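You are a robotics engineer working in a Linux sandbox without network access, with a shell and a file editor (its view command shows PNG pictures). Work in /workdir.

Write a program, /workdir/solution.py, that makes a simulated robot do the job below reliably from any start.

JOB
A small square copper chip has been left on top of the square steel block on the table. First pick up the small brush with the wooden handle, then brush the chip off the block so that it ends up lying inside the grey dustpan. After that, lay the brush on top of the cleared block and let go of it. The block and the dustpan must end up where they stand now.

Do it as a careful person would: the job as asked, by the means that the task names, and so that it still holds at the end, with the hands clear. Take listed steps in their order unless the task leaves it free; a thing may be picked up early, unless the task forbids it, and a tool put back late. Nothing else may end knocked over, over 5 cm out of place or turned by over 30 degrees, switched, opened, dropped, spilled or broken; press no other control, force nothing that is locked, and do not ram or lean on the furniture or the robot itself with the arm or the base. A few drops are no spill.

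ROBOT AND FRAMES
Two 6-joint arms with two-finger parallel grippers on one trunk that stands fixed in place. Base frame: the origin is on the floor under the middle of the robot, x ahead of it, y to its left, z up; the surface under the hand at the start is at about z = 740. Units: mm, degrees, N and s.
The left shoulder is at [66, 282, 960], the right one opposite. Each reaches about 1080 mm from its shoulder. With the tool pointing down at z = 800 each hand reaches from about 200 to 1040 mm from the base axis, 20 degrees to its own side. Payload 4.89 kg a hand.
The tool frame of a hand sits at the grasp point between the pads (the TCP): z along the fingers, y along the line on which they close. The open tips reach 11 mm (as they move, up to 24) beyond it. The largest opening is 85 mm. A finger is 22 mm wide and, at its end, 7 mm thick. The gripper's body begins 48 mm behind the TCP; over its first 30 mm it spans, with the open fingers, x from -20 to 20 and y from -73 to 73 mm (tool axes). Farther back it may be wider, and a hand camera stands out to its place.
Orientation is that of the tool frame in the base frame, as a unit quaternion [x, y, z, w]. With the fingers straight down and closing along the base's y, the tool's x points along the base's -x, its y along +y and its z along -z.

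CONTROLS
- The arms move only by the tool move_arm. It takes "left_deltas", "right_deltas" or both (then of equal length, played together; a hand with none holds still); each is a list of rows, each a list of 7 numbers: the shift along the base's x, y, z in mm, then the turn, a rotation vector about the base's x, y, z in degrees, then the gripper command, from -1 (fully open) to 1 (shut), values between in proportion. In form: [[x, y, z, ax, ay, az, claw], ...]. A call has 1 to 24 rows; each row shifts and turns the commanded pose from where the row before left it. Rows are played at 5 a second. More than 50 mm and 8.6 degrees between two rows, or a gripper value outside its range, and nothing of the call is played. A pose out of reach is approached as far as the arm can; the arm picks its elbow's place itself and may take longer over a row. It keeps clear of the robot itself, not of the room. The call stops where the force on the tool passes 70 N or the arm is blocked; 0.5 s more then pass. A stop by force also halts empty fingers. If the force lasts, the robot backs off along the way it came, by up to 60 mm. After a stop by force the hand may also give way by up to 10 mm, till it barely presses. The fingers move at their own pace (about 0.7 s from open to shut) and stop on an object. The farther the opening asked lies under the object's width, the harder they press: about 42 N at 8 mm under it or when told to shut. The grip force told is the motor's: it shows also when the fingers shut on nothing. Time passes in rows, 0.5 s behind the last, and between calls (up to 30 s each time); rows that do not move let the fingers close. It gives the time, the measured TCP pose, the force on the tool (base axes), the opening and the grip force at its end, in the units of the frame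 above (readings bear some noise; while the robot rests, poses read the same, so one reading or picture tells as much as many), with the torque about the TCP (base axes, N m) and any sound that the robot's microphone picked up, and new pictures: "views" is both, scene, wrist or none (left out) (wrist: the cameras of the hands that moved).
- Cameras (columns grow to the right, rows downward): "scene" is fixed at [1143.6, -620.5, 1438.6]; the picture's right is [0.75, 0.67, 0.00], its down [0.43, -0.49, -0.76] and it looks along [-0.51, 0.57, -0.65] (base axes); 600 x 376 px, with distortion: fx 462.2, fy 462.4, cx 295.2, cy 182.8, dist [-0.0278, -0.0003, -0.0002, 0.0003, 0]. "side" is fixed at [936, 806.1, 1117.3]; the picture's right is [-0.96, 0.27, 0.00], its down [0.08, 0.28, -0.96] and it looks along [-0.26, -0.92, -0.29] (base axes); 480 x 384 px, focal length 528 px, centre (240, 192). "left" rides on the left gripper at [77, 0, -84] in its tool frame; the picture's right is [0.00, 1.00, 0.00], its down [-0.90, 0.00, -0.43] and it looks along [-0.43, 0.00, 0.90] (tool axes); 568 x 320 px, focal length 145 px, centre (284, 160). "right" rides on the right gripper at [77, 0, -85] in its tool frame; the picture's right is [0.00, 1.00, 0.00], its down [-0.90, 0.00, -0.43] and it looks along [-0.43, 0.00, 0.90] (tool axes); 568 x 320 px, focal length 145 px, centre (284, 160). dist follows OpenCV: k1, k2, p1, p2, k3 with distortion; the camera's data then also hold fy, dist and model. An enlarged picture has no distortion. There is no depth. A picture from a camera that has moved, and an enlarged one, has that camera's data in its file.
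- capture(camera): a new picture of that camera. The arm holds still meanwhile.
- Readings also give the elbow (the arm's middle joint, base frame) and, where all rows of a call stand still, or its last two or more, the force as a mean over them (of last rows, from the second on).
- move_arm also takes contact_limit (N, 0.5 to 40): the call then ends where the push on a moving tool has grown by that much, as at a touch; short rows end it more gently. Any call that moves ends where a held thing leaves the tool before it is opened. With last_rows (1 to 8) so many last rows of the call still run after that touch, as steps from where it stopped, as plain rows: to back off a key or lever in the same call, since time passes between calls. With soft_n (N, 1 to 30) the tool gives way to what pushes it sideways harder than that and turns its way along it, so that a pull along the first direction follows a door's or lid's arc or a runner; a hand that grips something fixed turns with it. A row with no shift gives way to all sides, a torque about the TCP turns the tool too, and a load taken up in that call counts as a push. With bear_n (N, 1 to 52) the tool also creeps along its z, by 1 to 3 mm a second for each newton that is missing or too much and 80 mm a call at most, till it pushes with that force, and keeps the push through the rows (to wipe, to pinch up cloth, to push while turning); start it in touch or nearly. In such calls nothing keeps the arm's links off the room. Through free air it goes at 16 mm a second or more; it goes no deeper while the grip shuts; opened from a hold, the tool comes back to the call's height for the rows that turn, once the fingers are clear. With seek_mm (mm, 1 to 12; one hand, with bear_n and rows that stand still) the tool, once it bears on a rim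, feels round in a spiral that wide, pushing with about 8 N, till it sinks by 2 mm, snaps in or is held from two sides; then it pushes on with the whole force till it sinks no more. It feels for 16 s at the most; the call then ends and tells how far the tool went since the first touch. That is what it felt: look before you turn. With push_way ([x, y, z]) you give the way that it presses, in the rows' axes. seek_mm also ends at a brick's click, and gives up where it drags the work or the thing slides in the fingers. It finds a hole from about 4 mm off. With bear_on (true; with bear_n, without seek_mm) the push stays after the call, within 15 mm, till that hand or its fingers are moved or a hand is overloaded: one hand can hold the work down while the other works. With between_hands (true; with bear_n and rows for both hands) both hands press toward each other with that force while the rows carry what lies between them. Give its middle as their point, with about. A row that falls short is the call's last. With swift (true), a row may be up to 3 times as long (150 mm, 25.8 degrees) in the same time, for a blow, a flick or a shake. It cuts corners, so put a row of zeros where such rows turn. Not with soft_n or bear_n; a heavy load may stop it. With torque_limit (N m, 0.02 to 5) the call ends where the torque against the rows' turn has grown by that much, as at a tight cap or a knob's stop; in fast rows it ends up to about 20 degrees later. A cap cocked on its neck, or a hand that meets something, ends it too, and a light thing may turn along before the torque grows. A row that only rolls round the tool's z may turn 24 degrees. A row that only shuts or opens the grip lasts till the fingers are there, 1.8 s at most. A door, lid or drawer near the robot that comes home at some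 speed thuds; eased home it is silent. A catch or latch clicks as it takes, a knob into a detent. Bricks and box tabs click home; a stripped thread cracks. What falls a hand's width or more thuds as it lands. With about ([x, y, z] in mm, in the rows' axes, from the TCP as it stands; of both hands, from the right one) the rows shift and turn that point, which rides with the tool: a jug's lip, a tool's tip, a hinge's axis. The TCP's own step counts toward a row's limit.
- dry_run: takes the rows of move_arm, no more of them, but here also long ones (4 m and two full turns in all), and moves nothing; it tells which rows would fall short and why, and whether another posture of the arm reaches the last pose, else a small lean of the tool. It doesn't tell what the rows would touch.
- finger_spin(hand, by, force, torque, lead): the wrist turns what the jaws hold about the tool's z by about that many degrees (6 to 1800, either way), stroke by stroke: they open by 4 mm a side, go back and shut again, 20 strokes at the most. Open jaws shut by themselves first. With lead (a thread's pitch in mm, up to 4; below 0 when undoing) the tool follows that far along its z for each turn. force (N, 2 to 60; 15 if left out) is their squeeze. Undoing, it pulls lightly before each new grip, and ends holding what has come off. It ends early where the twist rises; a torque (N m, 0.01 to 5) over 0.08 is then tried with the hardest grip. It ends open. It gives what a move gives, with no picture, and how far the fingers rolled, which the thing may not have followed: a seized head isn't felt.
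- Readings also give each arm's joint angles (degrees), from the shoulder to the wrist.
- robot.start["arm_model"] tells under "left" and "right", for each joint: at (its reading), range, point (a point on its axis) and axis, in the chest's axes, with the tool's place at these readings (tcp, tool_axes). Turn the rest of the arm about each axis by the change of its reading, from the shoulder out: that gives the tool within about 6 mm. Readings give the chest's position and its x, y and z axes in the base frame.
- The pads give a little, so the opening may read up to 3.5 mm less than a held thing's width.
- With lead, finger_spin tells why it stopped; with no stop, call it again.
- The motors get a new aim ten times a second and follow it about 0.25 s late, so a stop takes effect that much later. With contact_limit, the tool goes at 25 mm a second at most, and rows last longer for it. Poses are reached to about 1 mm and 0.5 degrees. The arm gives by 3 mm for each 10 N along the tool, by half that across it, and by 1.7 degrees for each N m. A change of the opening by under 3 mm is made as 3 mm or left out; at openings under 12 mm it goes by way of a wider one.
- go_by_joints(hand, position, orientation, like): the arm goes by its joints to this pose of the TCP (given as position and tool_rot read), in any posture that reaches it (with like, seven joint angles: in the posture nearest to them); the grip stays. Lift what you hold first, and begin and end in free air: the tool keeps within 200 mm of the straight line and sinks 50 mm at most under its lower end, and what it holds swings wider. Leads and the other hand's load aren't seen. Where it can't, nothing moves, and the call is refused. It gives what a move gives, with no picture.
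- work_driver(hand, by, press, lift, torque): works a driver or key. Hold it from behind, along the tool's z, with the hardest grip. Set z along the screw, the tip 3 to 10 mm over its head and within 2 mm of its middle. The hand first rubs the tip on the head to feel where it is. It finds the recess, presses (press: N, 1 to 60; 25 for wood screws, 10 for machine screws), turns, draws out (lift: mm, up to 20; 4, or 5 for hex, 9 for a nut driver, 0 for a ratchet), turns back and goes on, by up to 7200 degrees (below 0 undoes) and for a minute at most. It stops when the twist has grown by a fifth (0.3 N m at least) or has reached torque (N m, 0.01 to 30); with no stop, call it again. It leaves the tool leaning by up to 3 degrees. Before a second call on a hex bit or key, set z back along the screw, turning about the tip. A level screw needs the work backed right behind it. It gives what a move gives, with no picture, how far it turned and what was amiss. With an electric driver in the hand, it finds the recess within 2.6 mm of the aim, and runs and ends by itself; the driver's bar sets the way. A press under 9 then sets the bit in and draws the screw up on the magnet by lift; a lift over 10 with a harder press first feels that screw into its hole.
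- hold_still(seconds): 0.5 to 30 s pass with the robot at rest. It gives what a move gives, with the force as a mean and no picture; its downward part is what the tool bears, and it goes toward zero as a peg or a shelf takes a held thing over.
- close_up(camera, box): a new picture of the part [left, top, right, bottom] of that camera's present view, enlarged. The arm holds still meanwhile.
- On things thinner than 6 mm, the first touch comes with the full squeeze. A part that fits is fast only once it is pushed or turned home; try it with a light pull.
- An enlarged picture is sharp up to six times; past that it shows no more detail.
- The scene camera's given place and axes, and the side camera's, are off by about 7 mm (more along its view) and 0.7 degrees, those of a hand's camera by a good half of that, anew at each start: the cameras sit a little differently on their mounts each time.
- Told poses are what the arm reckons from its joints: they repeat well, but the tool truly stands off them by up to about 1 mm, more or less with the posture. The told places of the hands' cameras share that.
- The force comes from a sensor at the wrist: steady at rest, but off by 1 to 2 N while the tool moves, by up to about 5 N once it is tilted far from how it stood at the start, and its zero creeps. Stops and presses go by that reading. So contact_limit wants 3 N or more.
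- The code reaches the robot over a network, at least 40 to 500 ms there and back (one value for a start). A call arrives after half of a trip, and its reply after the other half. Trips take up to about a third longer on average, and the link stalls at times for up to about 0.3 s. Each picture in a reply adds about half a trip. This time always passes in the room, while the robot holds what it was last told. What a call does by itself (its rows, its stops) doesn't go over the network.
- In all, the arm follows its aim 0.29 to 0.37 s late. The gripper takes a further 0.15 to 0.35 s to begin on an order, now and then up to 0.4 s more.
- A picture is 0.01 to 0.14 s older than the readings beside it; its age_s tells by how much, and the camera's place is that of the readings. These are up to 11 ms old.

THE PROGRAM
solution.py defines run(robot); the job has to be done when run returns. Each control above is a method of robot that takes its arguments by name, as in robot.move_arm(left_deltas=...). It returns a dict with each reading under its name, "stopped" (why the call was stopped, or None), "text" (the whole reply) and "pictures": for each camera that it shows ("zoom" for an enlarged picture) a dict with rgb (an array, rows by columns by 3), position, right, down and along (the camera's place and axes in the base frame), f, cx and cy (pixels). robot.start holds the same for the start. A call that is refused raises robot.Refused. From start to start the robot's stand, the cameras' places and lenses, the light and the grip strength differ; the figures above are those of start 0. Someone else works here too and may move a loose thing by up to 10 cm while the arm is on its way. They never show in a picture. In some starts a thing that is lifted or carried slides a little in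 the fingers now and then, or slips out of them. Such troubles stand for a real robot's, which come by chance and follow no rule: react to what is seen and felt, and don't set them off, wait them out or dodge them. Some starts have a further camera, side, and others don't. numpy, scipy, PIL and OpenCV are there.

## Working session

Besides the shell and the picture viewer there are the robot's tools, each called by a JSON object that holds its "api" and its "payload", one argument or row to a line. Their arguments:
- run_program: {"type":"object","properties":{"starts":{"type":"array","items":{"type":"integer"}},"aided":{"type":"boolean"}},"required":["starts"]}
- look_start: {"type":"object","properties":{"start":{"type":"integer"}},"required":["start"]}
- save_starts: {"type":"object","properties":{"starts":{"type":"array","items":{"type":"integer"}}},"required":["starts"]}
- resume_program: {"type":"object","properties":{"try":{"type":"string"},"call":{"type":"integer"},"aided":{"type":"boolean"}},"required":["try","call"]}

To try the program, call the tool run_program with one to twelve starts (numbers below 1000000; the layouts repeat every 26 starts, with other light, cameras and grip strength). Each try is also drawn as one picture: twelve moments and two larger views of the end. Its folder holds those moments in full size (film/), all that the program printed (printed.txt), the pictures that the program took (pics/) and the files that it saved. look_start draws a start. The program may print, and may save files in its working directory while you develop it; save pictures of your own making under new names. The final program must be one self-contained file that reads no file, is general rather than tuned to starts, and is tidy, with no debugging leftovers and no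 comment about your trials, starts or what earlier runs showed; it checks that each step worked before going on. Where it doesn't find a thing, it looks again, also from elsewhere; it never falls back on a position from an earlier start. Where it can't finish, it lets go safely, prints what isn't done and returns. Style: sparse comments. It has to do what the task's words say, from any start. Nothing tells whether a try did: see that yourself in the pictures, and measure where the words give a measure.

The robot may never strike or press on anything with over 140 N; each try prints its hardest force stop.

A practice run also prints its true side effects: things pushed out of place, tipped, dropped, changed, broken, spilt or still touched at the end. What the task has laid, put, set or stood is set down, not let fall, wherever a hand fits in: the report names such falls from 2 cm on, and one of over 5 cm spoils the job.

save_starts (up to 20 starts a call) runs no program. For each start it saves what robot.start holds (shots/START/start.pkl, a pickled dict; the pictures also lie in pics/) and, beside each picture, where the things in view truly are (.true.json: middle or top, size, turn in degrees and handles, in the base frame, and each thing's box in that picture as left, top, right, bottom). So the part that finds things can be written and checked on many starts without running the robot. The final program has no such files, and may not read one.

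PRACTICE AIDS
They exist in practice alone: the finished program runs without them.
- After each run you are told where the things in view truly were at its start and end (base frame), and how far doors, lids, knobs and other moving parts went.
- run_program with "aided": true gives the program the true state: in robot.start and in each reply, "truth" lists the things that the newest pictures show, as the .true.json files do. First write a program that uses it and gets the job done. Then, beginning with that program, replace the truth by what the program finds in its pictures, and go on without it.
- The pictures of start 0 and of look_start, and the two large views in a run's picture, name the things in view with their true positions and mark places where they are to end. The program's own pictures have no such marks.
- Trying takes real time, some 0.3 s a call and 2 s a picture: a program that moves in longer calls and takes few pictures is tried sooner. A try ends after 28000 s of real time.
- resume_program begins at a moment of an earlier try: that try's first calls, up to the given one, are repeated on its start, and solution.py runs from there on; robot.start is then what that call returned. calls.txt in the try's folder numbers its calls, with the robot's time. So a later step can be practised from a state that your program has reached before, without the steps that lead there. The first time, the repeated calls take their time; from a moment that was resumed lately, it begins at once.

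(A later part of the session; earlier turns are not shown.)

```bash
cd /workdir && ls && cat mk.sh && wc -l src/*.py && cat src/b_control.py
```

```text
dbg.py
exp.py
exp_t.txt
geo.py
hand.pkl
kin.py
lib0.py
m.py
mk.sh
mounts.pkl
pics
runs
shots
show.py
solution.py
src
start0
summ.py
t1.py
t10.py
t11.py
t12.py
t13.py
t14.py
t15.py
t16.py
t2.py
t3.py
t4.py
t5.py
t6.py
t7.py
t8.py
t9.py
t_show.py
tl.py
view
x1.py
x2.py
#!/bin/sh
cd /workdir; cat src/a_vision.py src/b_control.py "$@" > solution.py; python3 -c "import ast;ast.parse(open('solution.py').read())"; wc -l solution.py
  431 src/a_vision.py
  602 src/b_control.py
 1033 total


# ---------------------------------------------------------------- moving

class Setback(Exception):
    """A step went wrong and can be tried anew."""


class Blocked(Setback):
    """A hand did not get where it was sent."""


class Unfinished(Exception):
    """The job cannot be completed."""


def hand_pose(place, heading, tilt):
    """Fingers down, with their tips leaning toward the heading."""
    return pose(place, heading, -tilt) @ np.diag([1.0, -1.0, -1.0, 1.0])


def backed(tool, by):
    return tool @ pose((0, 0, -by))


class Body:
    """The robot, its two hands and its latest readings."""

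    def __init__(self, robot):
        self.robot, self.readings = robot, robot.start
        self.left, self.right = Hand(self, "left", -172.0), Hand(self, "right", 172.0)

    def move(self, **request):
        try:
            self.readings = self.robot.move_arm(**request)
        except self.robot.Refused as why:
            raise Blocked(f"a move was refused ({why})") from why
        for hand in (self.left, self.right):
            if hand.load is not None and hand.reading("width") < 8:
                hand.load = None
                raise Setback(f"the {hand.side} hand lost its hold")
        return self.readings["stopped"]

    def fixed_views(self):
        for camera in ("scene", "side"):
            if camera in self.robot.start["pictures"]:
                yield View(self.robot.capture(camera=camera)["pictures"][camera])


class Hand:
    SAFE_HEIGHT = TABLE + 120

    def __init__(self, body, side, middle):
        """middle: the heading in the middle of the wrist's range."""
        self.body, self.side, self.middle = body, side, middle
        self.claw = -1.0
        self.load = None  # pose of the held thing in the tool frame
        picture = body.robot.start["pictures"][side]
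        self.mount, self.calibrated = inv(self.pose) @ View.told(picture), False
        self.calibrate(picture)

    def reading(self, name):
        return self.body.readings[f"{self.side}_{name}"]

    @property
    def pose(self):
        T = pose(self.reading("position"))
        T[:3, :3] = Rotation.from_quat(self.reading("tool_rot")).as_matrix()
        return T

    def calibrate(self, picture):
        if not self.calibrated and self.reading("width") > 83:
            mount = find_mount(picture, self.pose)
            if mount is not None:
                self.mount, self.calibrated = mount, True

    def play(self, steps, **options):
        rows = [[*map(float, step), self.claw] for step in steps]
        return self.body.move(**{f"{self.side}_deltas": rows}, **options)

    def steps(self, start, goal, mm, degrees):
        """Even steps between two poses, swinging the way round that the wrist allows."""
        swing = wrap(yaw_of(goal) - self.middle) - wrap(yaw_of(start) - self.middle)
        lean = turn_of(inv(pose(yaw=swing) @ start) @ goal)
        shift = goal[:3, 3] - start[:3, 3]
        n = int(np.ceil(max(np.linalg.norm(shift) / mm,
                            np.hypot(swing, np.linalg.norm(lean)) / degrees, 1)))
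        way = [pose(yaw=swing * s) @ start @ nudge([0, 0, 0, *(lean * s)])
               for s in np.linspace(0, 1, n + 1)]
        return [[*(shift / n), *turn_of(b @ inv(a))] for a, b in zip(way, way[1:])]

    def go(self, *goals, mm=40.0, degrees=6.0, guard=None):
        """Move through these poses. With a guard (N), gives False if it met something."""
        steps = [step for start, goal in zip((self.pose, *goals), goals)
                 for step in self.steps(start, goal, mm, degrees)]
        options = {} if guard is None else {"contact_limit": guard}
        for first in range(0, len(steps), 24):
            stopped = self.play(steps[first:first + 24], **options)
            if stopped and guard is not None:
                return False
            if stopped:
                raise Blocked(f"the {self.side} hand was stopped")
        miss = inv(goals[-1]) @ self.pose
        if np.linalg.norm(miss[:3, 3]) > 10 or np.linalg.norm(turn_of(miss)) > 6:
            raise Blocked(f"the {self.side} hand fell short")
        return True

    def travel(self, goal):
        """Move the empty hand, keeping above all that stands on the table."""
        over = [raised(T, self.SAFE_HEIGHT - T[2, 3]) for T in (self.pose, goal)
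                if T[2, 3] < self.SAFE_HEIGHT]
        self.go(*over, goal)

    def look(self):
        self.play(np.zeros((1, 6)), views="wrist")
        picture = self.body.readings["pictures"][self.side]
        self.calibrate(picture)
        return View(picture, self.pose @ self.mount)

    def shut_on(self, thing, width):
        self.claw = 1.0
        self.play(np.zeros((2, 6)))
        if abs(self.reading("width") - width) > 6:
            raise Setback(f"the {self.side} hand got no proper hold")
        self.load = inv(self.pose) @ thing

    def release(self):
        self.claw, self.load = -0.1, None
        self.play(np.zeros((2, 6)))
        self.go(backed(self.pose, 80), mm=20)

    def sink(self, depth, force):
        """Lower in small steps till the load touches down. Gives how far it went, or None."""
        def step(by):
            self.play([(0, 0, -by, 0, 0, 0), *np.zeros((3, 6))])
            return self.reading("mean force")[2]

        top, free = self.pose[2, 3], step(0)
        while top - self.pose[2, 3] < depth:
            push = step(1.5) - free
            if push > force:
                return top - self.pose[2, 3] - min(1.5, 0.6 * push)
        return None


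# ---------------------------------------------------------------- the job

BRUSH_PITCH = 15.0
HANDLE_RADIUS = 9.0
HOVER = BLOCK_TOP + 18
LIP_HEIGHT = BLOCK_TOP - 4
DOCKED_GAP, FREE_GAP = 3.0, 25.0
WELL_INSIDE, AIM_INSIDE = 80.0, 120.0


def brush_grasp(brush):
    tilt = 45 - max(pitch_of(brush), 0)
    return backed(hand_pose(at(brush, BRUSH_GRIP) + (0, 0, 5), yaw_of(brush), tilt), 12)


def brush_stance(brush):
    return hand_pose(at(levelled(brush, max(brush[2, 3], TABLE)), (-145, 0, 76)), yaw_of(brush), 45)


def block_stance(block):
    return hand_pose(at(levelled(block), (-65, 0, 120)), yaw_of(block), 10)


def pan_grasp(pan):
    return backed(hand_pose(at(pan, PAN_GRIP), yaw_of(pan), 40 - pitch_of(pan)), 2)


def pan_stance(pan):
    return backed(pan_grasp(levelled(pan)), 90)


def tipped(pan, lip):
    """The pan standing on its heel, with its lip at this height."""
    return pose((*pan[:2, 3], lip), yaw_of(pan), -np.degrees(np.arcsin((lip - TABLE) / PAN_LONG)))


def brush_at(tip, heading):
    return pose(tip, heading, BRUSH_PITCH) @ inv(pose(BRUSH_TIP))


class Job:
    def __init__(self, robot):
        self.body = Body(robot)
        self.left, self.right = self.body.left, self.body.right
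        self.brush = self.block = self.pan = self.chip = None
        self.brush_home = self.pan_home = None
        self.first_hold, self.hold_bias, self.rolls = None, np.eye(4), 0
        self.surveyed = self.chip_in = self.laid = False
        self.pan_back = True

    # ------------------------------------------------------------ finding

    def recognise(self, view, shape, near=None):
        """Like find; the block's x axis is turned toward the pan."""
        T = find(view, shape, near)
        if T is not None and shape is BLOCK:
            T = levelled(T) @ pose(yaw=90 * round((yaw_of(self.pan) + 180 - yaw_of(T)) / 90))
        return T

    def vantages(self, hand):
        yield from self.body.fixed_views()
        out = 1 if hand is self.left else -1
        for x, y in ((860, 280), (860, 30), (1000, 150)):
            hand.travel(hand_pose((x, out * y, TABLE + 220), 180, 0))
            yield hand.look()

    def sightings(self, hand, shape, known=None):
        """Rough poses of a thing: where it last was, then as seen from more and more places."""
        if known is not None:
            yield known
        for view in self.vantages(hand):
            T = self.recognise(view, shape)
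            if T is not None:
                yield T
        raise Unfinished(f"the {shape.name} was not found")

    def approach(self, hand, shape, stance, known=None):
        """Bring the hand close to a thing. Gives its pose as seen from there, and that view."""
        for guess in self.sightings(hand, shape, known):
            for _ in range(4):
                try:
                    hand.travel(stance(guess))
                except Blocked:
                    break
                view = hand.look()
                found = self.recognise(view, shape, guess)
                if found is None:
                    break
                if alike(found, guess, 15, 8):
                    return found, view
                guess = found

    def survey(self):
        self.brush = next(self.sightings(self.left, BRUSH))
        self.pan = levelled(next(self.sightings(self.right, PAN)))
        self.block, _ = self.approach(self.left, BLOCK, block_stance)
        self.chip = at(self.block, (0, 0, BLOCK_HIGH))
        self.surveyed = True

    def ground(self, points):
        """Height of what lies under these points."""
        reach = np.abs(at(inv(self.block), points)[..., :2]).max(-1)
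        local = at(inv(levelled(self.pan)), points)
        depth = -local[..., 0]
        floor = self.pan[2, 3] - depth * self.pan[2, 0] + np.interp(depth, *PAN_FLOOR)
        in_pan = (depth > 0) & (depth < PAN_LONG) & (np.abs(local[..., 1]) < PAN_HALF)
        return np.select([reach < BLOCK_HALF, in_pan, reach < BASE_HALF],
                         [BLOCK_TOP, floor, TABLE + BASE_HIGH], TABLE)

    def chip_depth(self):
        """How far inside the pan's lip the chip lies."""
        x, y, _ = at(inv(self.pan), self.chip)
        return -x if abs(y) < PAN_HALF and -x < PAN_LONG else -np.inf

    def see_chip(self, views):
        for view in views:
            if self.brush is not None:
                view.hide(BRUSH, self.brush)
            chip = find_chip(view, self.ground, self.chip)
            if chip is not None:
                self.chip = chip
                return True
        return False

    # ------------------------------------------------------------ the brush

    def resting(self, views, brush):
        """The brush's pose from several views, level if it lies so."""
        brush, _ = fit(views, BRUSH, brush, LEANING)
        level = float(self.ground(brush[:3, 3]))
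        if abs(brush[2, 3] - level) < 8 and abs(pitch_of(brush)) < 6:
            brush, _ = best_fit(views, BRUSH, lengthwise(levelled(brush, level)), FLAT)
        return brush

    def locate_brush(self):
        """Find the lying brush from close by. Gives the side that its bristles point to."""
        brush, view = self.approach(self.left, BRUSH, brush_stance, self.brush)
        self.left.go(self.left.pose @ pose((0, 45, 0)))
        self.brush = self.resting([view, self.left.look()], brush)
        return bristle_side(view, self.brush)

    def roll_brush(self, side):
        """Roll the brush a quarter turn under the shut fingertips, like a pencil."""
        hand, arc = self.left, side * HANDLE_RADIUS * np.pi / 2
        heading = hand.middle + wrap(yaw_of(self.brush) + 90 - hand.middle, 180)
        self.rolls += 1
        hand.claw = 1.0
        hand.travel(hand_pose(at(self.brush, (BRUSH_GRIP[0], -arc / 2, 50)), heading, 0))
        if hand.sink(15, 3) is not None:
            hand.go(pose(self.brush[:3, 1] * 2 * arc) @ hand.pose, mm=4)
            self.brush = self.brush @ pose((0, arc, 0))
        hand.go(raised(hand.pose, 30), mm=15)
        hand.claw = -0.1

    def grasp_brush(self):
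        hand, grasp = self.left, brush_grasp(self.brush)
        hand.claw = -0.1
        for distance, guard in ((45, None), (0, 6)):
            free = hand.go(backed(grasp, distance), mm=25 if guard is None else 5, guard=guard)
            seen, share = best_fit([hand.look()], BRUSH, [self.brush], FLAT, masked=False)
            if not free or share < 0.55 or not alike(seen, self.brush, 7, 5):
                hand.go(backed(hand.pose, 60))
                raise Setback("the brush is not where it was")
        hand.shut_on(self.brush, 2 * HANDLE_RADIUS)
        self.first_hold = hand.load
        if self.brush_home is None:
            self.brush_home = levelled(self.brush)
            seen, share = self.held_brush(hand.look())
            if share > 0.6:
                self.hold_bias = inv(seen) @ hand.pose @ hand.load

    def take_brush(self):
        """Pick the brush up with its bristles down, laying it right first if it has tumbled."""
        for _ in range(8):
            side = self.locate_brush() if self.rolls < 8 else 0 * self.locate_brush()
            around = at(self.brush, View.grid((-90, 91, -30, 31), 10, 0.0))
            if side and (self.ground(around) == TABLE).all():
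                self.roll_brush(side)
                continue
            self.grasp_brush()
            if not side and abs(pitch_of(self.brush)) < 3:
                return
            self.set_down(self.brush_home)
        raise Setback("the brush does not lie right")

    def held_brush(self, view):
        T = self.left.pose @ self.left.load
        guesses = [T @ pose((x, 0, 0), 0, pitch) for x in (0, -10, 10) for pitch in (0, 6)]
        return best_fit([view], BRUSH, guesses, IN_JAWS, masked=False)

    def check_hold(self):
        """See how the brush sits in the fingers, and put it down if it has slid too far."""
        hand = self.left
        view = hand.look()
        seen, share = self.held_brush(view)
        if share > 0.6:
            self.brush = seen @ self.hold_bias
            hand.load = inv(hand.pose) @ self.brush
            slide = inv(self.first_hold @ pose(BRUSH_GRIP)) @ hand.load @ pose(BRUSH_GRIP)
            if abs(slide[0, 3]) < 15 and abs(slide[2, 3]) < 7 and abs(pitch_of(slide)) < 15:
                return view
        self.set_down(self.brush_home)
        raise Setback("the brush slid in the fingers")

    def carry(self, *goals, **how):
        hand, load = self.left, self.left.load
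        try:
            return hand.go(*(goal @ inv(load) for goal in goals), **how)
        finally:
            self.brush = hand.pose @ load

    def carry_over(self, goal):
        """Carry the brush there, just high enough to pass over the block and the chip."""
        def lack(T):
            return HOVER - at(T, [BRUSH_TIP, np.negative(BRUSH_TIP)])[:, 2].min()

        here = self.left.pose @ self.left.load
        self.carry(*(raised(T, lack(T)) for T in (here, goal) if lack(T) > 2), goal, mm=25)

    def hover(self):
        """Hold the brush behind the block, and check the hold there. Gives the view."""
        back = min(at(inv(self.block), self.chip)[0], 0) - 85
        self.carry_over(brush_at(at(self.block, (back, 0, HOVER - TABLE)), yaw_of(self.block)))
        return self.check_hold()

    def touch_down(self, goal, force):
        """Set the brush down at this pose by feel. Gives how much higher it met the surface."""
        self.carry_over(raised(goal, 7))
        sunk = self.left.sink(22, force)
        if sunk is None:
            raise Setback("the brush met nothing to rest on")
        return 7 - sunk

    def set_down(self, goal):
        self.touch_down(goal, 4.5)
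        self.brush = goal
        self.left.release()

    def lay_brush(self):
        if self.left.load is None:
            self.take_brush()
        self.hover()
        goal = self.block @ pose((-3, 0, BLOCK_HIGH))
        self.set_down(goal)
        self.locate_brush()
        self.laid = apart(self.brush, goal) < 15 and abs(self.brush[2, 3] - BLOCK_TOP) < 5
        if not self.laid:
            raise Setback("the brush does not lie on the block")

    # ------------------------------------------------------------ the pan

    def see_pan(self, expected):
        view = self.right.look()
        guesses = [expected, *(tipped(expected, expected[2, 3] + by) for by in (-12, -6, 6))]
        pan, share = best_fit([view], PAN, guesses, LEANING)
        if share < 0.5:
            self.right.release()
            raise Setback("the dustpan is not where it should be")
        heel = at(pan, (-PAN_LONG, 0, 0))[2]
        self.pan = tipped(pan, max(pan[2, 3], TABLE)) if heel < TABLE + 3 else pan
        if self.right.load is not None:
            self.right.load = inv(self.right.pose) @ self.pan
        return pan, view

    def take_pan(self):
        hand = self.right
        pan, _ = self.approach(hand, PAN, pan_stance, self.pan)
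        pan = levelled(pan) if pan[2, 3] < TABLE + 7 else tipped(pan, pan[2, 3])
        hand.claw = 0.0
        hand.go(backed(pan_grasp(pan), 45), mm=25)
        free = hand.go(pan_grasp(pan), mm=5, guard=6)
        seen, _ = self.see_pan(pan)
        if not free or not alike(seen, pan, 8, 3):
            hand.release()
            raise Setback("the dustpan is not where it was")
        if self.pan_home is None:
            # It still stands flat on the table, which gives the camera's height and pitch.
            self.pan = self.pan_home = levelled(seen)
            hand.mount = inv(hand.pose) @ self.pan @ inv(seen) @ hand.pose @ hand.mount
        self.pan_back = False
        hand.shut_on(self.pan, 22)

    def hold_pan(self):
        if self.right.load is None:
            self.take_pan()
        self.see_pan(self.right.pose @ self.right.load)

    def move_pan(self, *goals, mm=10.0, guard=None):
        hand, load = self.right, self.right.load
        try:
            free = hand.go(*(goal @ inv(load) for goal in goals), mm=mm, degrees=1.5, guard=guard)
        finally:
            self.pan = hand.pose @ load
        self.see_pan(self.pan)
        return free

    def berth(self, gap):
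        """The pan lying square to the block, its lip this far from it."""
        return self.block @ pose((BLOCK_HALF + gap, 0, 0), 180)

    def gap(self, pan):
        return -(inv(self.berth(0)) @ pan)[0, 3]

    def drawn_back(self, pan):
        return pose(self.block[:3, 0] * max(FREE_GAP - self.gap(pan), 0)) @ pan

    def lower_pan(self):
        for _ in range(4):
            if self.pan[2, 3] < TABLE + 2:
                return
            free = self.drawn_back(self.pan)
            self.move_pan(free, levelled(free), mm=8)
        raise Setback("the dustpan does not lie flat")

    def slide_pan(self, goal):
        self.lower_pan()
        self.move_pan(self.drawn_back(levelled(self.pan)), self.drawn_back(goal), goal)

    def docked(self):
        return (alike(self.pan, self.berth(DOCKED_GAP), 6, 2)
                and abs(self.pan[2, 3] - LIP_HEIGHT) < 2)

    def dock_pan(self):
        for _ in range(10):
            gap = self.gap(self.pan)
            if gap > FREE_GAP + 8 or not alike(self.pan, self.berth(gap), 25, 6):
                self.slide_pan(self.berth(FREE_GAP))
            elif abs(self.pan[2, 3] - LIP_HEIGHT) > 1.5:
                self.move_pan(tipped(self.berth(max(gap, DOCKED_GAP)), LIP_HEIGHT))
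            elif not alike(self.pan, self.berth(DOCKED_GAP), 2.5, 1):
                free = self.move_pan(tipped(self.berth(DOCKED_GAP), LIP_HEIGHT), mm=4, guard=5)
                if not free and self.docked():
                    return
            else:
                return
        raise Setback("the dustpan does not stand at the block's edge")

    def check_chip_in(self, view):
        self.chip = at(self.pan, (-AIM_INSIDE, 0, 0))
        seen = self.see_chip(chain([view], self.body.fixed_views()))
        self.chip_in = seen and self.chip_depth() > WELL_INSIDE - 10
        if not self.chip_in:
            raise Setback("the chip is not inside the dustpan")

    def put_pan_back(self):
        self.hold_pan()
        for _ in range(4):
            self.slide_pan(self.pan_home)
            if alike(self.pan, self.pan_home, 2.5, 1):
                break
        self.lower_pan()
        self.right.release()

    def return_pan(self):
        self.put_pan_back()
        pan, view = self.approach(self.right, PAN, pan_stance, self.pan)
        self.pan = levelled(pan)
        self.pan_back = alike(self.pan, self.pan_home, 10, 3)
        self.check_chip_in(view)
        if not self.pan_back:
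            raise Setback("the dustpan is not back in its place")

    # ------------------------------------------------------------ sweeping

    def chip_views(self, first):
        yield first
        yield self.right.look()
        for side in (60, -60):
            self.carry_over(raised(self.brush, 25) @ pose((0, side, 0)))
            yield self.left.look()

    def stroke(self):
        side = at(inv(self.pan), self.chip)[1]
        way = (at(self.pan, (-AIM_INSIDE, np.clip(side, -70, 70), 0)) - self.chip) * (1, 1, 0)
        heading, length = np.degrees(np.arctan2(way[1], way[0])), np.linalg.norm(way)
        lead = 2 * CHIP_HALF + 4
        run = np.arange(-lead - 60, length - CHIP_HALF)
        line = self.chip + run[:, None] * way / length
        # The brush's sloping underside has to clear what its tip has passed.
        slope = np.tan(np.radians(BRUSH_PITCH)) * run
        line[:, 2] = np.maximum.accumulate(self.ground(line) + slope) - slope
        line = line[run >= -lead]
        offset = self.touch_down(brush_at(line[0], heading), 1.3)
        line[:, 2] = maximum_filter1d(line[:, 2], STROKE // 2) + offset + 1
        path = [brush_at(line[0], heading), *(brush_at(tip, heading) for tip in line[::-STROKE][::-1])]
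        self.carry(*path, mm=49)

    def sweep(self):
        if self.left.load is None:
            self.take_brush()
        view = self.hover()
        if self.right.load is not None:
            self.hold_pan()
        if not self.see_chip(self.chip_views(view)):
            raise Setback("the chip is not in sight")
        self.chip_in = self.chip_depth() > WELL_INSIDE
        if self.chip_in:
            return
        if self.chip_depth() < 0 and self.chip[2] < BLOCK_TOP - 10:
            raise Unfinished("the chip fell on the table")
        if self.right.load is not None and self.docked():
            self.stroke()
        else:
            self.hold_pan()
            self.dock_pan()

    # ------------------------------------------------------------ the whole

    def next_step(self):
        for done, step in ((self.surveyed, self.survey), (self.chip_in, self.sweep),
                           (self.pan_back, self.return_pan), (self.laid, self.lay_brush)):
            if not done:
                return step
        return None

    def work(self):
        for _ in range(30):
            step = self.next_step()
            if step is None:
                return
            try:
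                for hand in (self.left, self.right):
                    if hand.claw == 1 and hand.load is None:
                        hand.release()
                step()
            except Setback as why:
                print(f"Trying again: {why}.")
        raise Unfinished("too many steps went wrong")

    def leave(self):
        """Put down whatever is still held and lift both hands clear."""
        for hand, put_down in ((self.right, self.put_pan_back), (self.left, lambda: self.set_down(self.brush_home))):
            with suppress(Setback):
                if hand.load is not None:
                    put_down()
            with suppress(Setback):
                if hand.claw == 1:
                    hand.release()
                hand.go(raised(hand.pose, max(TABLE + 200 - hand.pose[2, 3], 0)))

    def undone(self):
        return [what for done, what in ((self.chip_in, "the chip is not in the dustpan"),
                                        (self.pan_back, "the dustpan may be out of place"),
                                        (self.laid, "the brush is not on the block")) if not done]


STROKE = 20


def run(robot):
    job = Job(robot)
    try:
        job.work()
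    except Unfinished as why:
        print(f"Stopping: {why}.")
    job.leave()
    print("Not done: " + "; ".join(job.undone()) + "." if job.undone() else "Done.")
```

```bash
cd /workdir && cat src/a_vision.py
```

```text
"""Brush a chip off a bench block into a dustpan, then lay the brush on the block.

The left hand takes the brush. The right hand slides the pan up to the block and
tips its lip to just under the block's top, so that the chip is brushed straight
across into it. The pan then goes back and the brush is laid down.
"""
from collections import namedtuple
from contextlib import suppress
from itertools import chain

import cv2
import numpy as np
from scipy.ndimage import maximum_filter1d
from scipy.spatial.transform import Rotation

# Sizes in mm. Each thing's frame has its origin on its underside and z up.
TABLE = 740.0
BLOCK_HALF, BLOCK_HIGH, BASE_HALF, BASE_HIGH = 50.0, 30.0, 60.0, 10.0
BLOCK_TOP = TABLE + BLOCK_HIGH
CHIP_HALF, CHIP_HIGH = 15.0, 7.0
# Pan: origin in the middle of the lip, x out of its mouth. Floor: height by depth.
PAN_LONG, PAN_HALF, PAN_HIGH = 218.5, 122.5, 50.0
PAN_FLOOR = ((-5, 0, 40, 43, 52), (0, 0.5, 8, 8, 4.5))
PAN_GRIP = (-303.5, 0.0, 50.0)
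# Brush: origin under its middle, x toward the head.
BRUSH_AXIS = 11.0
BRUSH_TIP, BRUSH_GRIP = (82.0, 0.0, 0.0), (-35.0, 0.0, BRUSH_AXIS)


# ---------------------------------------------------------------- geometry

def pose(place=(0, 0, 0), yaw=0.0, pitch=0.0):
    """A 4x4 pose; a positive pitch dips its x axis."""
    T = np.eye(4)
    T[:3, :3] = Rotation.from_euler("ZY", [yaw, pitch], degrees=True).as_matrix()
    T[:3, 3] = place
    return T


def nudge(step):
    T = np.eye(4)
    T[:3, :3] = Rotation.from_rotvec(step[3:], degrees=True).as_matrix()
    T[:3, 3] = step[:3]
    return T


def at(T, points):
    return np.asarray(points, float) @ T[:3, :3].T + T[:3, 3]


def inv(T):
    return np.linalg.inv(T)


def raised(T, by):
    return pose((0, 0, by)) @ T


def yaw_of(T):
    return float(np.degrees(np.arctan2(T[1, 0], T[0, 0])))


def pitch_of(T):
    return float(-np.degrees(np.arcsin(np.clip(T[2, 0], -1, 1))))


def turn_of(R):
    return Rotation.from_matrix(R[:3, :3]).as_rotvec(degrees=True)


def wrap(angle, period=360.0):
    return (angle + period / 2) % period - period / 2


def apart(A, B):
    return float(np.linalg.norm(A[:2, 3] - B[:2, 3]))


def alike(A, B, mm, degrees):
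    return apart(A, B) < mm and abs(wrap(yaw_of(A) - yaw_of(B))) < degrees


def levelled(T, z=TABLE):
    return pose((T[0, 3], T[1, 3], z), yaw_of(T))


def slab(x0, x1, half, z0, z1, corner=0.0):
    rim = [(x, s * (half - corner)) for x in (x0, x1) for s in (-1, 1)]
    rim += [(x, s * half) for x in (x0 + corner, x1 - corner) for s in (-1, 1)]
    return np.array([(x, y, z) for x, y in rim for z in (z0, z1)], float)


def rod(*rings):
    turn = np.linspace(0, 2 * np.pi, 16, endpoint=False)
    return np.array([(x, r * np.cos(a), z + r * np.sin(a)) for x, z, r in rings for a in turn])


def hulls(view, parts, T):
    """For each convex part: its outline's corners, their pixels, edge normals and lengths."""
    for part in parts:
        uv = view.project(at(T, part))
        order = cv2.convexHull(uv.astype(np.float32), returnPoints=False)[:, 0]
        edge = np.roll(uv[order], -1, 0) - uv[order]
        length = np.maximum(np.linalg.norm(edge, axis=1), 1e-6)
        yield part[order], uv[order], edge[:, ::-1] * (1, -1) / length[:, None], length


def solid_outline(view, parts, T):
    """Points on the silhouette of convex parts (their own frame), with pixel normals."""
    shapes = list(hulls(view, parts, T))
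    points, normals = [], []
    for own, (corners, _, normal, length) in enumerate(shapes):
        ends = np.cumsum(length)
        run = np.arange(1.0, ends[-1], max(2.0, ends[-1] / 600))
        side = np.searchsorted(ends, run)
        share = (1 - (ends[side] - run) / length[side])[:, None]
        P = corners[side] * (1 - share) + np.roll(corners, -1, 0)[side] * share
        uv = view.project(at(T, P))
        free = np.ones(len(P), bool)
        for other, (_, rim, outward, _) in enumerate(shapes):
            if other != own:
                free &= ((uv[:, None] - rim) * outward).sum(2).max(1) > 0.5
        points.append(P[free])
        normals.append(normal[side][free])
    return np.vstack(points), np.vstack(normals)


def wire_outline(view, wires, T):
    """The same for straight edges, given clockwise for one half of a symmetric thing."""
    wires = np.concatenate([wires, wires[:, ::-1] * (1, -1, 1)])
    share = np.linspace(0.15, 0.85, 10)[None, :, None]
    edge = np.diff(view.project(at(T, wires)), axis=1)[:, 0]
    normal = edge[:, ::-1] * (1, -1) / np.linalg.norm(edge, axis=1)[:, None]
    points = wires[:, :1] * (1 - share) + wires[:, 1:] * share
    return points.reshape(-1, 3), np.repeat(normal, share.size, 0)


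# shade: the map in which the thing stands out. pattern: (map, sign, x0, x1, y0, y1)
# patches at the height level, which repeat after a turn by period.
Shape = namedtuple("Shape", "name outline parts shade pattern level period",
                   defaults=((), 0.0, 360))

BRUSH = Shape(
    "brush", solid_outline,
    [np.vstack([slab(28, 85, 9, 13, 19, 1), slab(29.3, 83.7, 7.7, 11.5, 20.5, 1)]),
     slab(36, BRUSH_TIP[0], 6.5, 0, 12),
     rod((15, BRUSH_AXIS, 7), (28, BRUSH_AXIS, 7)),
     rod((-85, BRUSH_AXIS, 7), (-83, BRUSH_AXIS, 9), (13, BRUSH_AXIS, 9), (15, BRUSH_AXIS, 7))],
    "warm",
    [("wood", 1, -78, -30, -5, 5), ("wood", 1, -30, 30, -5, 5), ("wood", 1, 30, 78, -5, 5),
     ("wood", -1, -85, 85, 20, 30), ("wood", -1, -85, 85, -30, -20),
     ("wood", -1, 95, 135, -12, 12), ("wood", -1, -135, -95, -12, 12)],
    13.0, 180)
BLOCK = Shape(
    "block", solid_outline,
    [np.vstack([slab(-BASE_HALF, BASE_HALF, BASE_HALF, 3, 7, 5),
                slab(-57, 57, 57, 0, BASE_HIGH, 5)]),
     slab(-BLOCK_HALF, BLOCK_HALF, BLOCK_HALF, BASE_HIGH, BLOCK_HIGH)],
    "dark",
    [("thing", 1, 0, 56, -56, 56), ("thing", 1, -56, 0, -56, 56),
     ("thing", 1, -56, 56, 0, 56), ("thing", 1, -56, 56, -56, 0),
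     ("thing", -1, 72, 92, -60, 60), ("thing", -1, -92, -72, -60, 60),
     ("thing", -1, -60, 60, 72, 92), ("thing", -1, -60, 60, -92, -72)],
    12.0, 90)
PAN = Shape(
    "dustpan", solid_outline,
    [np.array([(x, s * y, z) for s in (-1, 1) for x, y, z in (
        (0, 120, 0.5), (-11, PAN_HALF, 0), (-11, PAN_HALF, 4), (-168, PAN_HALF, PAN_HIGH),
        (-PAN_LONG, PAN_HALF, PAN_HIGH), (-PAN_LONG, PAN_HALF, 0))], float),
     rod((-PAN_LONG, 44, 10), (-285, 49, 11), (-335, 53, 9.5), (-343, 54, 4))],
    "dark",
    [("black", 1, -34, -6, 0, 105), ("black", 1, -34, -6, -105, 0),
     ("black", -1, -110, -50, -70, 70), ("thing", 1, -180, -50, -110, 110),
     ("thing", -1, 5, 20, -120, 120),
     ("thing", -1, -30, 0, 135, 160), ("thing", -1, -30, 0, -160, -135)],
    4.0)
# Edges of the fully open gripper that its own camera sees (tool frame).
GRIPPER = Shape(
    "gripper", wire_outline,
    np.array([[(9.2, -53.6, -27.0), (9.2, -53.6, -5.0)],
              [(9.4, -48.4, 5.3), (9.4, -41.9, 5.3)],
              [(9.4, -41.9, 5.3), (-9.4, -41.9, 5.3)],
              [(-9.4, -41.9, 5.3), (-9.4, -41.9, -28.0)],
              [(20.15, -26.75, -73.0), (20.15, -38.9, -58.7)],
              [(20.15, -31.55, -50.3), (20.15, -20.3, -63.5)],
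              [(15.15, -13.0, -55.0), (15.15, -6.7, -55.0)],
              [(15.15, -6.7, -55.0), (15.15, 0.0, -57.0)]]),
    "dark")


# ---------------------------------------------------------------- seeing

class View:
    """A picture, its camera, and maps of it that are scaled by the table's colour."""

    HAND = np.array([(70, 320), (150, 243), (205, 220), (212, 172),
                     (356, 172), (363, 220), (418, 243), (498, 320)])
    WORK = (450.0, 1200.0, -650.0, 650.0)

    def __init__(self, picture, hand_camera=None):
        """hand_camera: the pose of the hand's camera that took the picture, if one did."""
        self.on_hand = hand_camera is not None
        self.T = hand_camera if self.on_hand else self.told(picture)
        self.focal = np.array([picture["f"], picture.get("fy", picture["f"])], float)
        self.centre = np.array([picture["cx"], picture["cy"]], float) - 0.5
        self.dist = np.array(picture.get("dist", np.zeros(5)), float)
        rgb = cv2.GaussianBlur(np.asarray(picture["rgb"], np.float32), (0, 0), 0.6)
        self.clear = np.ones(rgb.shape[:2], np.float32)
        if self.on_hand:
            cv2.fillPoly(self.clear, [self.HAND], 0)
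        r, g, b = (rgb / self.table_colour(rgb)).transpose(2, 0, 1)
        light = (r + g + b) / 3
        wood = np.clip(((r - b) / (r + b + 0.15) - 0.12) / 0.12, 0, 1)
        self.maps = {
            "dark": -light, "warm": r - b, "red": r - g, "wood": wood,
            "copper": np.clip(np.maximum(r - g - 0.08, r - b - 0.2) / 0.08, 0, 1),
            "thing": np.maximum(np.clip((0.84 - light) / 0.14, 0, 1), wood),
            "black": np.clip((0.50 - light) / 0.14, 0, 1)}

    @staticmethod
    def told(picture):
        T = np.eye(4)
        T[:3] = np.column_stack([picture[k] for k in ("right", "down", "along", "position")])
        return T

    @staticmethod
    def grid(area, step, z):
        x, y = np.meshgrid(np.arange(area[0], area[1], step), np.arange(area[2], area[3], step))
        return np.stack([x, y, np.full(x.shape, z)], -1)

    @staticmethod
    def sample(image, uv):
        return cv2.remap(image, uv.astype(np.float32), None, cv2.INTER_LINEAR)

    def table_colour(self, rgb):
        uv = self.project(self.grid((620, 1100, -450, 450), 8, TABLE))
        colours = self.sample(rgb, uv)[self.sample(self.clear, uv) > 0.99]
        if len(colours) < 50:
            colours = rgb.reshape(-1, 3)
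        light = colours.sum(1)
        return np.maximum(np.median(colours[light >= np.median(light)], axis=0), 20)

    def project(self, points):
        p = (np.asarray(points, float) - self.T[:3, 3]) @ self.T[:3, :3]
        x, y = (np.clip(p[..., k] / np.maximum(p[..., 2], 1.0), -30, 30) for k in (0, 1))
        k1, k2, p1, p2, k3 = self.dist
        r2 = np.minimum(x * x + y * y, 1.5)
        gain = 1 + r2 * (k1 + r2 * (k2 + r2 * k3))
        bent = np.stack([x * gain + 2 * p1 * x * y + p2 * (r2 + 2 * x * x),
                         y * gain + 2 * p2 * x * y + p1 * (r2 + 2 * y * y)], -1)
        return bent * self.focal + self.centre

    def hide(self, shape, T):
        """Leave the pixels of this thing out of later searches."""
        for _, rim, _, _ in hulls(self, shape.parts, T):
            rim = [np.round(rim).astype(np.int32)]
            cv2.fillPoly(self.clear, rim, 0)
            cv2.polylines(self.clear, rim, True, 0, 5)


def search(view, shape, near=None, step=3.0):
    """The best matches of a shape's pattern in the picture as seen from above."""
    x0, x1, y0, y1 = area = View.WORK if near is None else (
        near[0, 3] - 300, near[0, 3] + 300, near[1, 3] - 300, near[1, 3] + 300)
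    middle = ((x0 + x1) / 2, (y0 + y1) / 2, TABLE)
    half = np.hypot(x1 - x0, y1 - y0) / 2
    uv = view.project(view.grid(area, step, TABLE + shape.level))
    seen = view.sample(view.clear, uv)
    above = {name: view.sample(view.maps[name], uv) * seen for name, *_ in shape.pattern}
    above["seen"] = seen
    size, pad = int(2 * half / step), int(200 / step)
    found = []
    for yaw in np.arange(0, shape.period, 6.0):
        T = pose(middle, yaw) @ pose((-half, -half, 0))
        warp = np.column_stack([T[:2, :2], (T[:2, 3] - (x0, y0)) / step])
        sums = {name: cv2.integral(np.pad(cv2.warpAffine(
            image, warp, (size, size), flags=cv2.WARP_INVERSE_MAP | cv2.INTER_LINEAR), pad),
            sdepth=cv2.CV_32F) for name, image in above.items()}
        scores = []
        for name, sign, *box in shape.pattern:
            a, b, c, d = (pad + int(round(v / step + 0.5)) for v in box)
            total, weight = (S[d:d + size:2, b:b + size:2] - S[c:c + size:2, b:b + size:2]
                             - S[d:d + size:2, a:a + size:2] + S[c:c + size:2, a:a + size:2]
                             for S in (sums[name], sums["seen"]))
            doubt = 0.15 * ((b - a) * (d - c) - weight) + 1e-3
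            share = (total + 0.5 * doubt) / (weight + doubt)
            scores.append(share if sign > 0 else 1 - share)
        score = (np.min(scores, 0) + np.mean(scores, 0)) / 2
        row, col = np.unravel_index(score.argmax(), score.shape)
        found.append((float(score[row, col]), T @ pose((2 * col * step, 2 * row * step, 0))))
    best = []
    for score, T in sorted(found, key=lambda item: -item[0]):
        if score > 0.55 and all(apart(T, other) > 40 for other in best):
            best.append(T)
    return best[:3]


def edges(view, shape, T, reach, masked):
    """Silhouette points with normals, the picture's edges along these, and which were met."""
    P, normal = shape.outline(view, shape.parts, T)
    if not len(P):
        return P, normal, normal, np.zeros(0, bool), np.zeros(0, bool)
    uv = view.project(at(T, P))
    t = np.arange(-reach - 1.5, reach + 1.6, 0.5)
    line = uv[:, None] + normal[:, None] * t[None, :, None]
    visible = view.sample(view.clear if masked else np.ones_like(view.clear), line).min(1) > 0.99
    profile = view.sample(view.maps[shape.shade], line)
    drop = profile[:, :-2] - profile[:, 2:]
    t = t[1:-1]
    peak = (drop[:, 1:-1] >= drop[:, :-2]) & (drop[:, 1:-1] >= drop[:, 2:])
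    k = (drop[:, 1:-1] * peak * np.exp(-0.5 * (t[1:-1] / reach) ** 2)).argmax(1) + 1
    rows = np.arange(len(P))
    a, b, c = drop[rows, k - 1], drop[rows, k], drop[rows, k + 1]
    offset = t[k] + 0.5 * np.clip((c - a) / np.maximum(2 * (2 * b - a - c), 1e-6), -0.5, 0.5)
    hit = visible & peak[rows, k - 1] & (b > 0.03)
    return P, normal, uv + normal * offset[:, None], visible, hit


# How far a guess may be off along and about its own axes (mm, degrees).
FLAT = (30, 30, 0.01, 0.01, 0.01, 10)
LEANING = (30, 30, 20, 0.01, 10, 10)
IN_JAWS = (15, 2, 5, 0.01, 6, 1)
FROM_AFAR = (30, 30, 20, 0.01, 0.01, 10)
ON_MOUNT = (30, 30, 30, 0.5, 0.5, 0.5)
# How far edges are looked for, round by round (pixels).
NARROW = (4, 2.5, 2, 2)
WIDE = (10, 6, *NARROW)


def fit(views, shape, guess, spread, reaches=WIDE, masked=True):
    """Fit the silhouette to the pictures' edges. Gives the pose and the share that matches."""
    x, prior = np.zeros(6), 1 / np.array(spread, float)
    for reach in reaches:
        seen = [(view, *edges(view, shape, guess @ nudge(x), reach, masked)) for view in views]
        if sum(hit.sum() for *_, hit in seen) < 20:
            return guess, 0.0

        def misses(step):
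            T = guess @ nudge(step)
            return np.concatenate([((view.project(at(T, P[hit])) - uv[hit]) * n[hit]).sum(1)
                                   for view, P, n, uv, _, hit in seen])

        miss = misses(x)
        J = np.column_stack([(misses(x + 0.1 * e) - miss) / 0.1 for e in np.eye(6)])
        for scale in (1.0, 0.6, 0.35, 0.25):
            w = 1 / (1 + (miss / (scale * reach)) ** 2)
            move = np.linalg.solve(J.T @ (J * w[:, None]) + np.diag(prior ** 2),
                                   -J.T @ (w * miss) - prior ** 2 * x)
            x, miss = x + move, miss + J @ move
    visible = np.concatenate([v for *_, v, _ in seen])
    match = np.clip(1.8 - np.abs(miss), 0, 1).sum()
    return guess @ nudge(x), float(match / (visible.sum() + 0.3 * (~visible).sum()))


def best_fit(views, shape, guesses, spread, masked=True):
    return max((fit(views, shape, guess, spread, reaches, masked)
                for guess in guesses for reaches in (NARROW, WIDE)), key=lambda result: result[1])


def lengthwise(T, shifts=(0, -12, 12, -24, 24)):
    return [T @ pose((x, 0, 0)) for x in shifts]


def neck_contrast(view, T):
    """How much less like wood the brush is where its ferrule should be than opposite it."""
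    x = np.linspace(-80, 80, 161)
    P = np.stack(np.broadcast_arrays(x[None], np.array([-4, 0, 4])[:, None], 16), -1)
    red = view.sample(view.maps["red"], view.project(at(T, P))).mean(0)
    return float(red[abs(x + 21) < 7].mean() - red[abs(x - 21) < 7].mean())


def bristle_side(view, T):
    """Where the bristles point: 0 is down, 1 and -1 are the brush's left and right, or up."""
    def redness(x0, x1, y):
        uv = view.project(at(T, view.grid((x0, x1, y - 1.5, y + 2), 1.0, 18.0)))
        red, warm = (view.sample(view.maps[name], uv).sum() for name in ("red", "warm"))
        return red / max(warm, 1e-6)

    left, right = redness(44, 74, 5), redness(44, 74, -5)
    if min(left, right) > 0.76 * redness(-60, 0, 0):
        return 0
    return 1 if left < right else -1


def find(view, shape, near=None):
    """Pose of a thing in the picture, or None."""
    spread = FROM_AFAR if not view.on_hand else FLAT if shape is BLOCK else LEANING
    guesses = search(view, shape, near) + ([] if near is None else [near])
    if not guesses:
        return None
    T, _ = best_fit([view], shape, guesses, spread)
    T, share = best_fit([view], shape, lengthwise(T), spread)
    if shape is BRUSH and neck_contrast(view, T) < 0:
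        T, share = best_fit([view], shape, lengthwise(T @ pose(yaw=180)), spread)
    return T if share > 0.5 else None


def find_mount(picture, tool):
    """The true place of a hand's camera in the tool frame, from the open gripper's outline."""
    view = View(picture, View.told(picture))
    guesses = [tool @ pose((x, y, z)) for x in (-4, 4) for y in (-3, 3) for z in (0, 10)]
    T, share = best_fit([view], GRIPPER, guesses, ON_MOUNT, masked=False)
    return inv(T) @ view.T if share > 0.7 else None


def find_chip(view, ground, near, step=1.5):
    """Middle of the chip's underside, or None. ground gives the height under points."""
    P = view.grid((near[0] - 200, near[0] + 200, near[1] - 200, near[1] + 200), step, 0.0)
    P[..., 2] = ground(P)
    uv = view.project(P + (0, 0, CHIP_HIGH / 2))
    seen = view.sample(view.clear, uv)
    copper = view.sample(view.maps["copper"], uv) * seen
    ray = view.T[:3, 3] - P
    for height in (10, 15, 20, 25, 30):
        over = P + ray * (height - CHIP_HIGH / 2) / ray[..., 2:]
        copper *= ground(over) < over[..., 2]

    def mean(image, mm):
        return cv2.blur(image, (2 * int(mm / step / 2) + 1,) * 2)

    core, close, wide = mean(copper, 21), mean(copper, 48), mean(copper, 72)
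    around = (wide * 72 ** 2 - close * 48 ** 2) / (72 ** 2 - 48 ** 2)
    score = np.minimum(core, 2.5 * close) - 2 * around - 4 * (1 - mean(seen, 39))
    row, col = np.unravel_index(score.argmax(), score.shape)
    if score[row, col] < 0.55:
        return None
    place = P[row, col]
    for _ in range(3):
        weight = copper * (np.linalg.norm(P[..., :2] - place[:2], axis=2) < 2 * CHIP_HALF)
        place = np.tensordot(weight, P, 2) / weight.sum()
    return place
```

```bash
cd /workdir && cat dbg.py x2.py summ.py show.py; ls runs | tail -30
```

```text
# ======== development only
import functools, pickle, time, traceback
np.set_printoptions(precision=1, suppress=True, linewidth=170)
K = {}
_print = print
_F = []
def print(*a):
    if not _F: _F.append(open('dbg.txt','w'))
    _print(*a, file=_F[0], flush=True)
    if not str(a[0]).startswith(' '): _print(*a)
LOG = []
JOB = []
def _truth(r):
    for t in r.get('truth', []):
        K[t['name'][:3] + ('T' if 'top' in t else '')] = t
def _state(job):
    rb = job.body.robot
    if 'truth' not in rb.start: return ''
    _truth(rb.capture(camera='scene')); o = []
    if job.brush is not None and 'bra' in K:
        b = K['bra']; o.append('brush %s p%.0f/%d' % (at(job.brush, (0, 0, 10.3)) - b['centre'], pitch_of(job.brush), b['tilt']))
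    if job.block is not None: o.append('block %s y%.1f' % (job.block[:2, 3] - K['ste']['centre'][:2], wrap(yaw_of(job.block) - K['ste']['yaw'], 90)))
    if job.pan is not None:
        t = K['dusT']; o.append('pan %s lip %.1f/%.1f' % (at(job.pan, (-133.5, 0, 5)) - t['top'], job.pan[2, 3], 740 + (t['top'][2] - 745) * 218.5 / 85))
    if job.chip is not None:
        c = np.array(K['cop']['centre']); t = K['dusT']; q = at(inv(pose(t['top'], t['yaw']) @ pose((133.5, 0, 0))), c)
        o.append('chip %s true in %.0f,%.0f z%d' % (job.chip + (0, 0, 3.5) - c, -q[0], q[1], c[2]))
    return ' | '.join(o)
def _wrap(name):
    f = getattr(Job, name)
    @functools.wraps(f)
    def g(self, *a, **k):
        try:
            r = f(self, *a, **k)
        except Exception as e:
            print('  %6.1f %s RAISED %s' % (self.body.readings['clock'], name, e)); raise
        print('  %6.1f %-12s' % (self.body.readings['clock'], name), ('%.1f' % r if isinstance(r, float) else r if isinstance(r, (bool, int)) else ''), _state(self))
        return r
    setattr(Job, name, g)
for n in 'survey locate_brush grasp_brush roll_brush check_hold touch_down take_pan move_pan see_chip stroke set_down'.split(): _wrap(n)
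_move = Body.move
def move(self, **k):
    try: return _move(self, **k)
    finally:
        if self.readings.get('stopped'): print('   STOP', self.readings['clock'], self.readings['stopped'][:110])
Body.move = move
_look = Hand.look
def look(hand):
    v = _look(hand); self = hand.body; _truth(self.readings); j = JOB[0]
    LOG.append(dict(cam=hand.side, pic=self.readings['pictures'][hand.side], clock=self.readings['clock'], K=dict(K), who=[f.name for f in traceback.extract_stack()[-8:-1] if f.name != 'g'],
                    tool={h.side: h.pose for h in (self.left, self.right)}, mount={h.side: h.mount for h in (self.left, self.right)},
                    load={h.side: h.load for h in (self.left, self.right)}, brush=j.brush, block=j.block, pan=j.pan, chip=j.chip))
    return v
Hand.look = look
_sink = Hand.sink
def sink(self, depth, force):
    p = self.play; F = []
    def play(*a, **k):
        r = p(*a, **k); F.append((self.pose[2, 3], self.reading('mean force')[2], self.reading('contact_force')[2], self.reading('moment')[0])); return r
    self.play = play
    try: return _sink(self, depth, force)
    finally:
        del self.play; F = np.array(F); print('     sink', ' '.join('%.1f:%.2f/%.1f/%.2f' % tuple(f) for f in F - F[0]), 'grip', self.reading('finger_force'))
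Hand.sink = sink
_bf = best_fit
def best_fit(views, shape, guesses, spread, **how):
    r = _bf(views, shape, guesses, spread, **how)
    if r[1] < 0.66 and views[0].on_hand: print('     low share', shape.name, '%.2f' % r[1], traceback.extract_stack()[-2].name)
    return r
_init = Job.__init__
def init(self, robot):
    JOB[:] = [self]; _init(self, robot)
Job.__init__ = init
_run = run
def run(robot):
    _truth(robot.start)
    try: _run(robot)
    finally: pickle.dump(LOG, open('log.pkl', 'wb'))

# fault: drop the brush rolled, after the first grasp
_gb = Job.grasp_brush
_n = [0]
def gb(self):
    _gb(self); _n[0] += 1
    if _n[0] == 1:
        rng = np.random.default_rng(int(abs(self.left.pose[0,3]*1e4)) % 1000 + int(time.time()))
        roll = rng.choice([-1, 1]) * rng.uniform(35, 60)
        self.carry(raised(self.brush, 45) @ nudge([0, 0, 0, roll, 0, 0]))
        print('INJECT drop with roll %.0f' % roll)
        self.left.release(); self.brush = levelled(self.brush)
        raise Setback('injected')
Job.grasp_brush = gb
_tb = Job.take_brush
def tb(self):
    _tb(self); self.hover(); raise Unfinished('test over')
Job.take_brush = tb
import sys,glob,re
for d in sorted(glob.glob(f'runs/{sys.argv[1]}_start*'),key=lambda d:int(d.split('start')[1])):
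    print('==',d)
    for l in open(d+'/dbg.txt'):
        if re.search(sys.argv[2] if len(sys.argv)>2 else 'Trying|STOP|low share|Stopping|Not done|Done|Error',l): print(l.rstrip()[:230])
# show.py run idx... : pictures from a log with the model overlaid
exec(open('tl.py').read())
L=pickle.load(open(f'runs/{sys.argv[1]}/log.pkl','rb'))
if len(sys.argv)==2:
    for i,e in enumerate(L): print(i,e['clock'],e['cam'],'>'.join(w for w in e['who'] if w not in('run','work','_run','<module>'))[-70:], e['K'].get('bra',{}).get('centre'),e['K'].get('bra',{}).get('tilt'))
else:
    ims=[]
    for i in map(int,sys.argv[2:]):
        e=L[i]; im=np.ascontiguousarray(e['pic']['rgb'][:,:,::-1]); cv2.putText(im,f"{i} {e['clock']}",(5,15),0,.5,(0,0,255)); ims.append(im)
    while len(ims)%2: ims.append(ims[0]*0)
    cv2.imwrite('view/s.png',np.vstack([np.hstack(ims[k:k+2]) for k in range(0,len(ims),2)]))
015_start0
015_start4
016_start0
016_start1
016_start10
016_start11
016_start12
016_start2
016_start4
016_start5
016_start6
016_start7
016_start8
016_start9
017_start13
017_start14
017_start15
017_start16
017_start17
017_start18
017_start19
017_start20
017_start21
017_start22
017_start23
017_start24
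018_start0
018_start1
018_start18
018_start3
```

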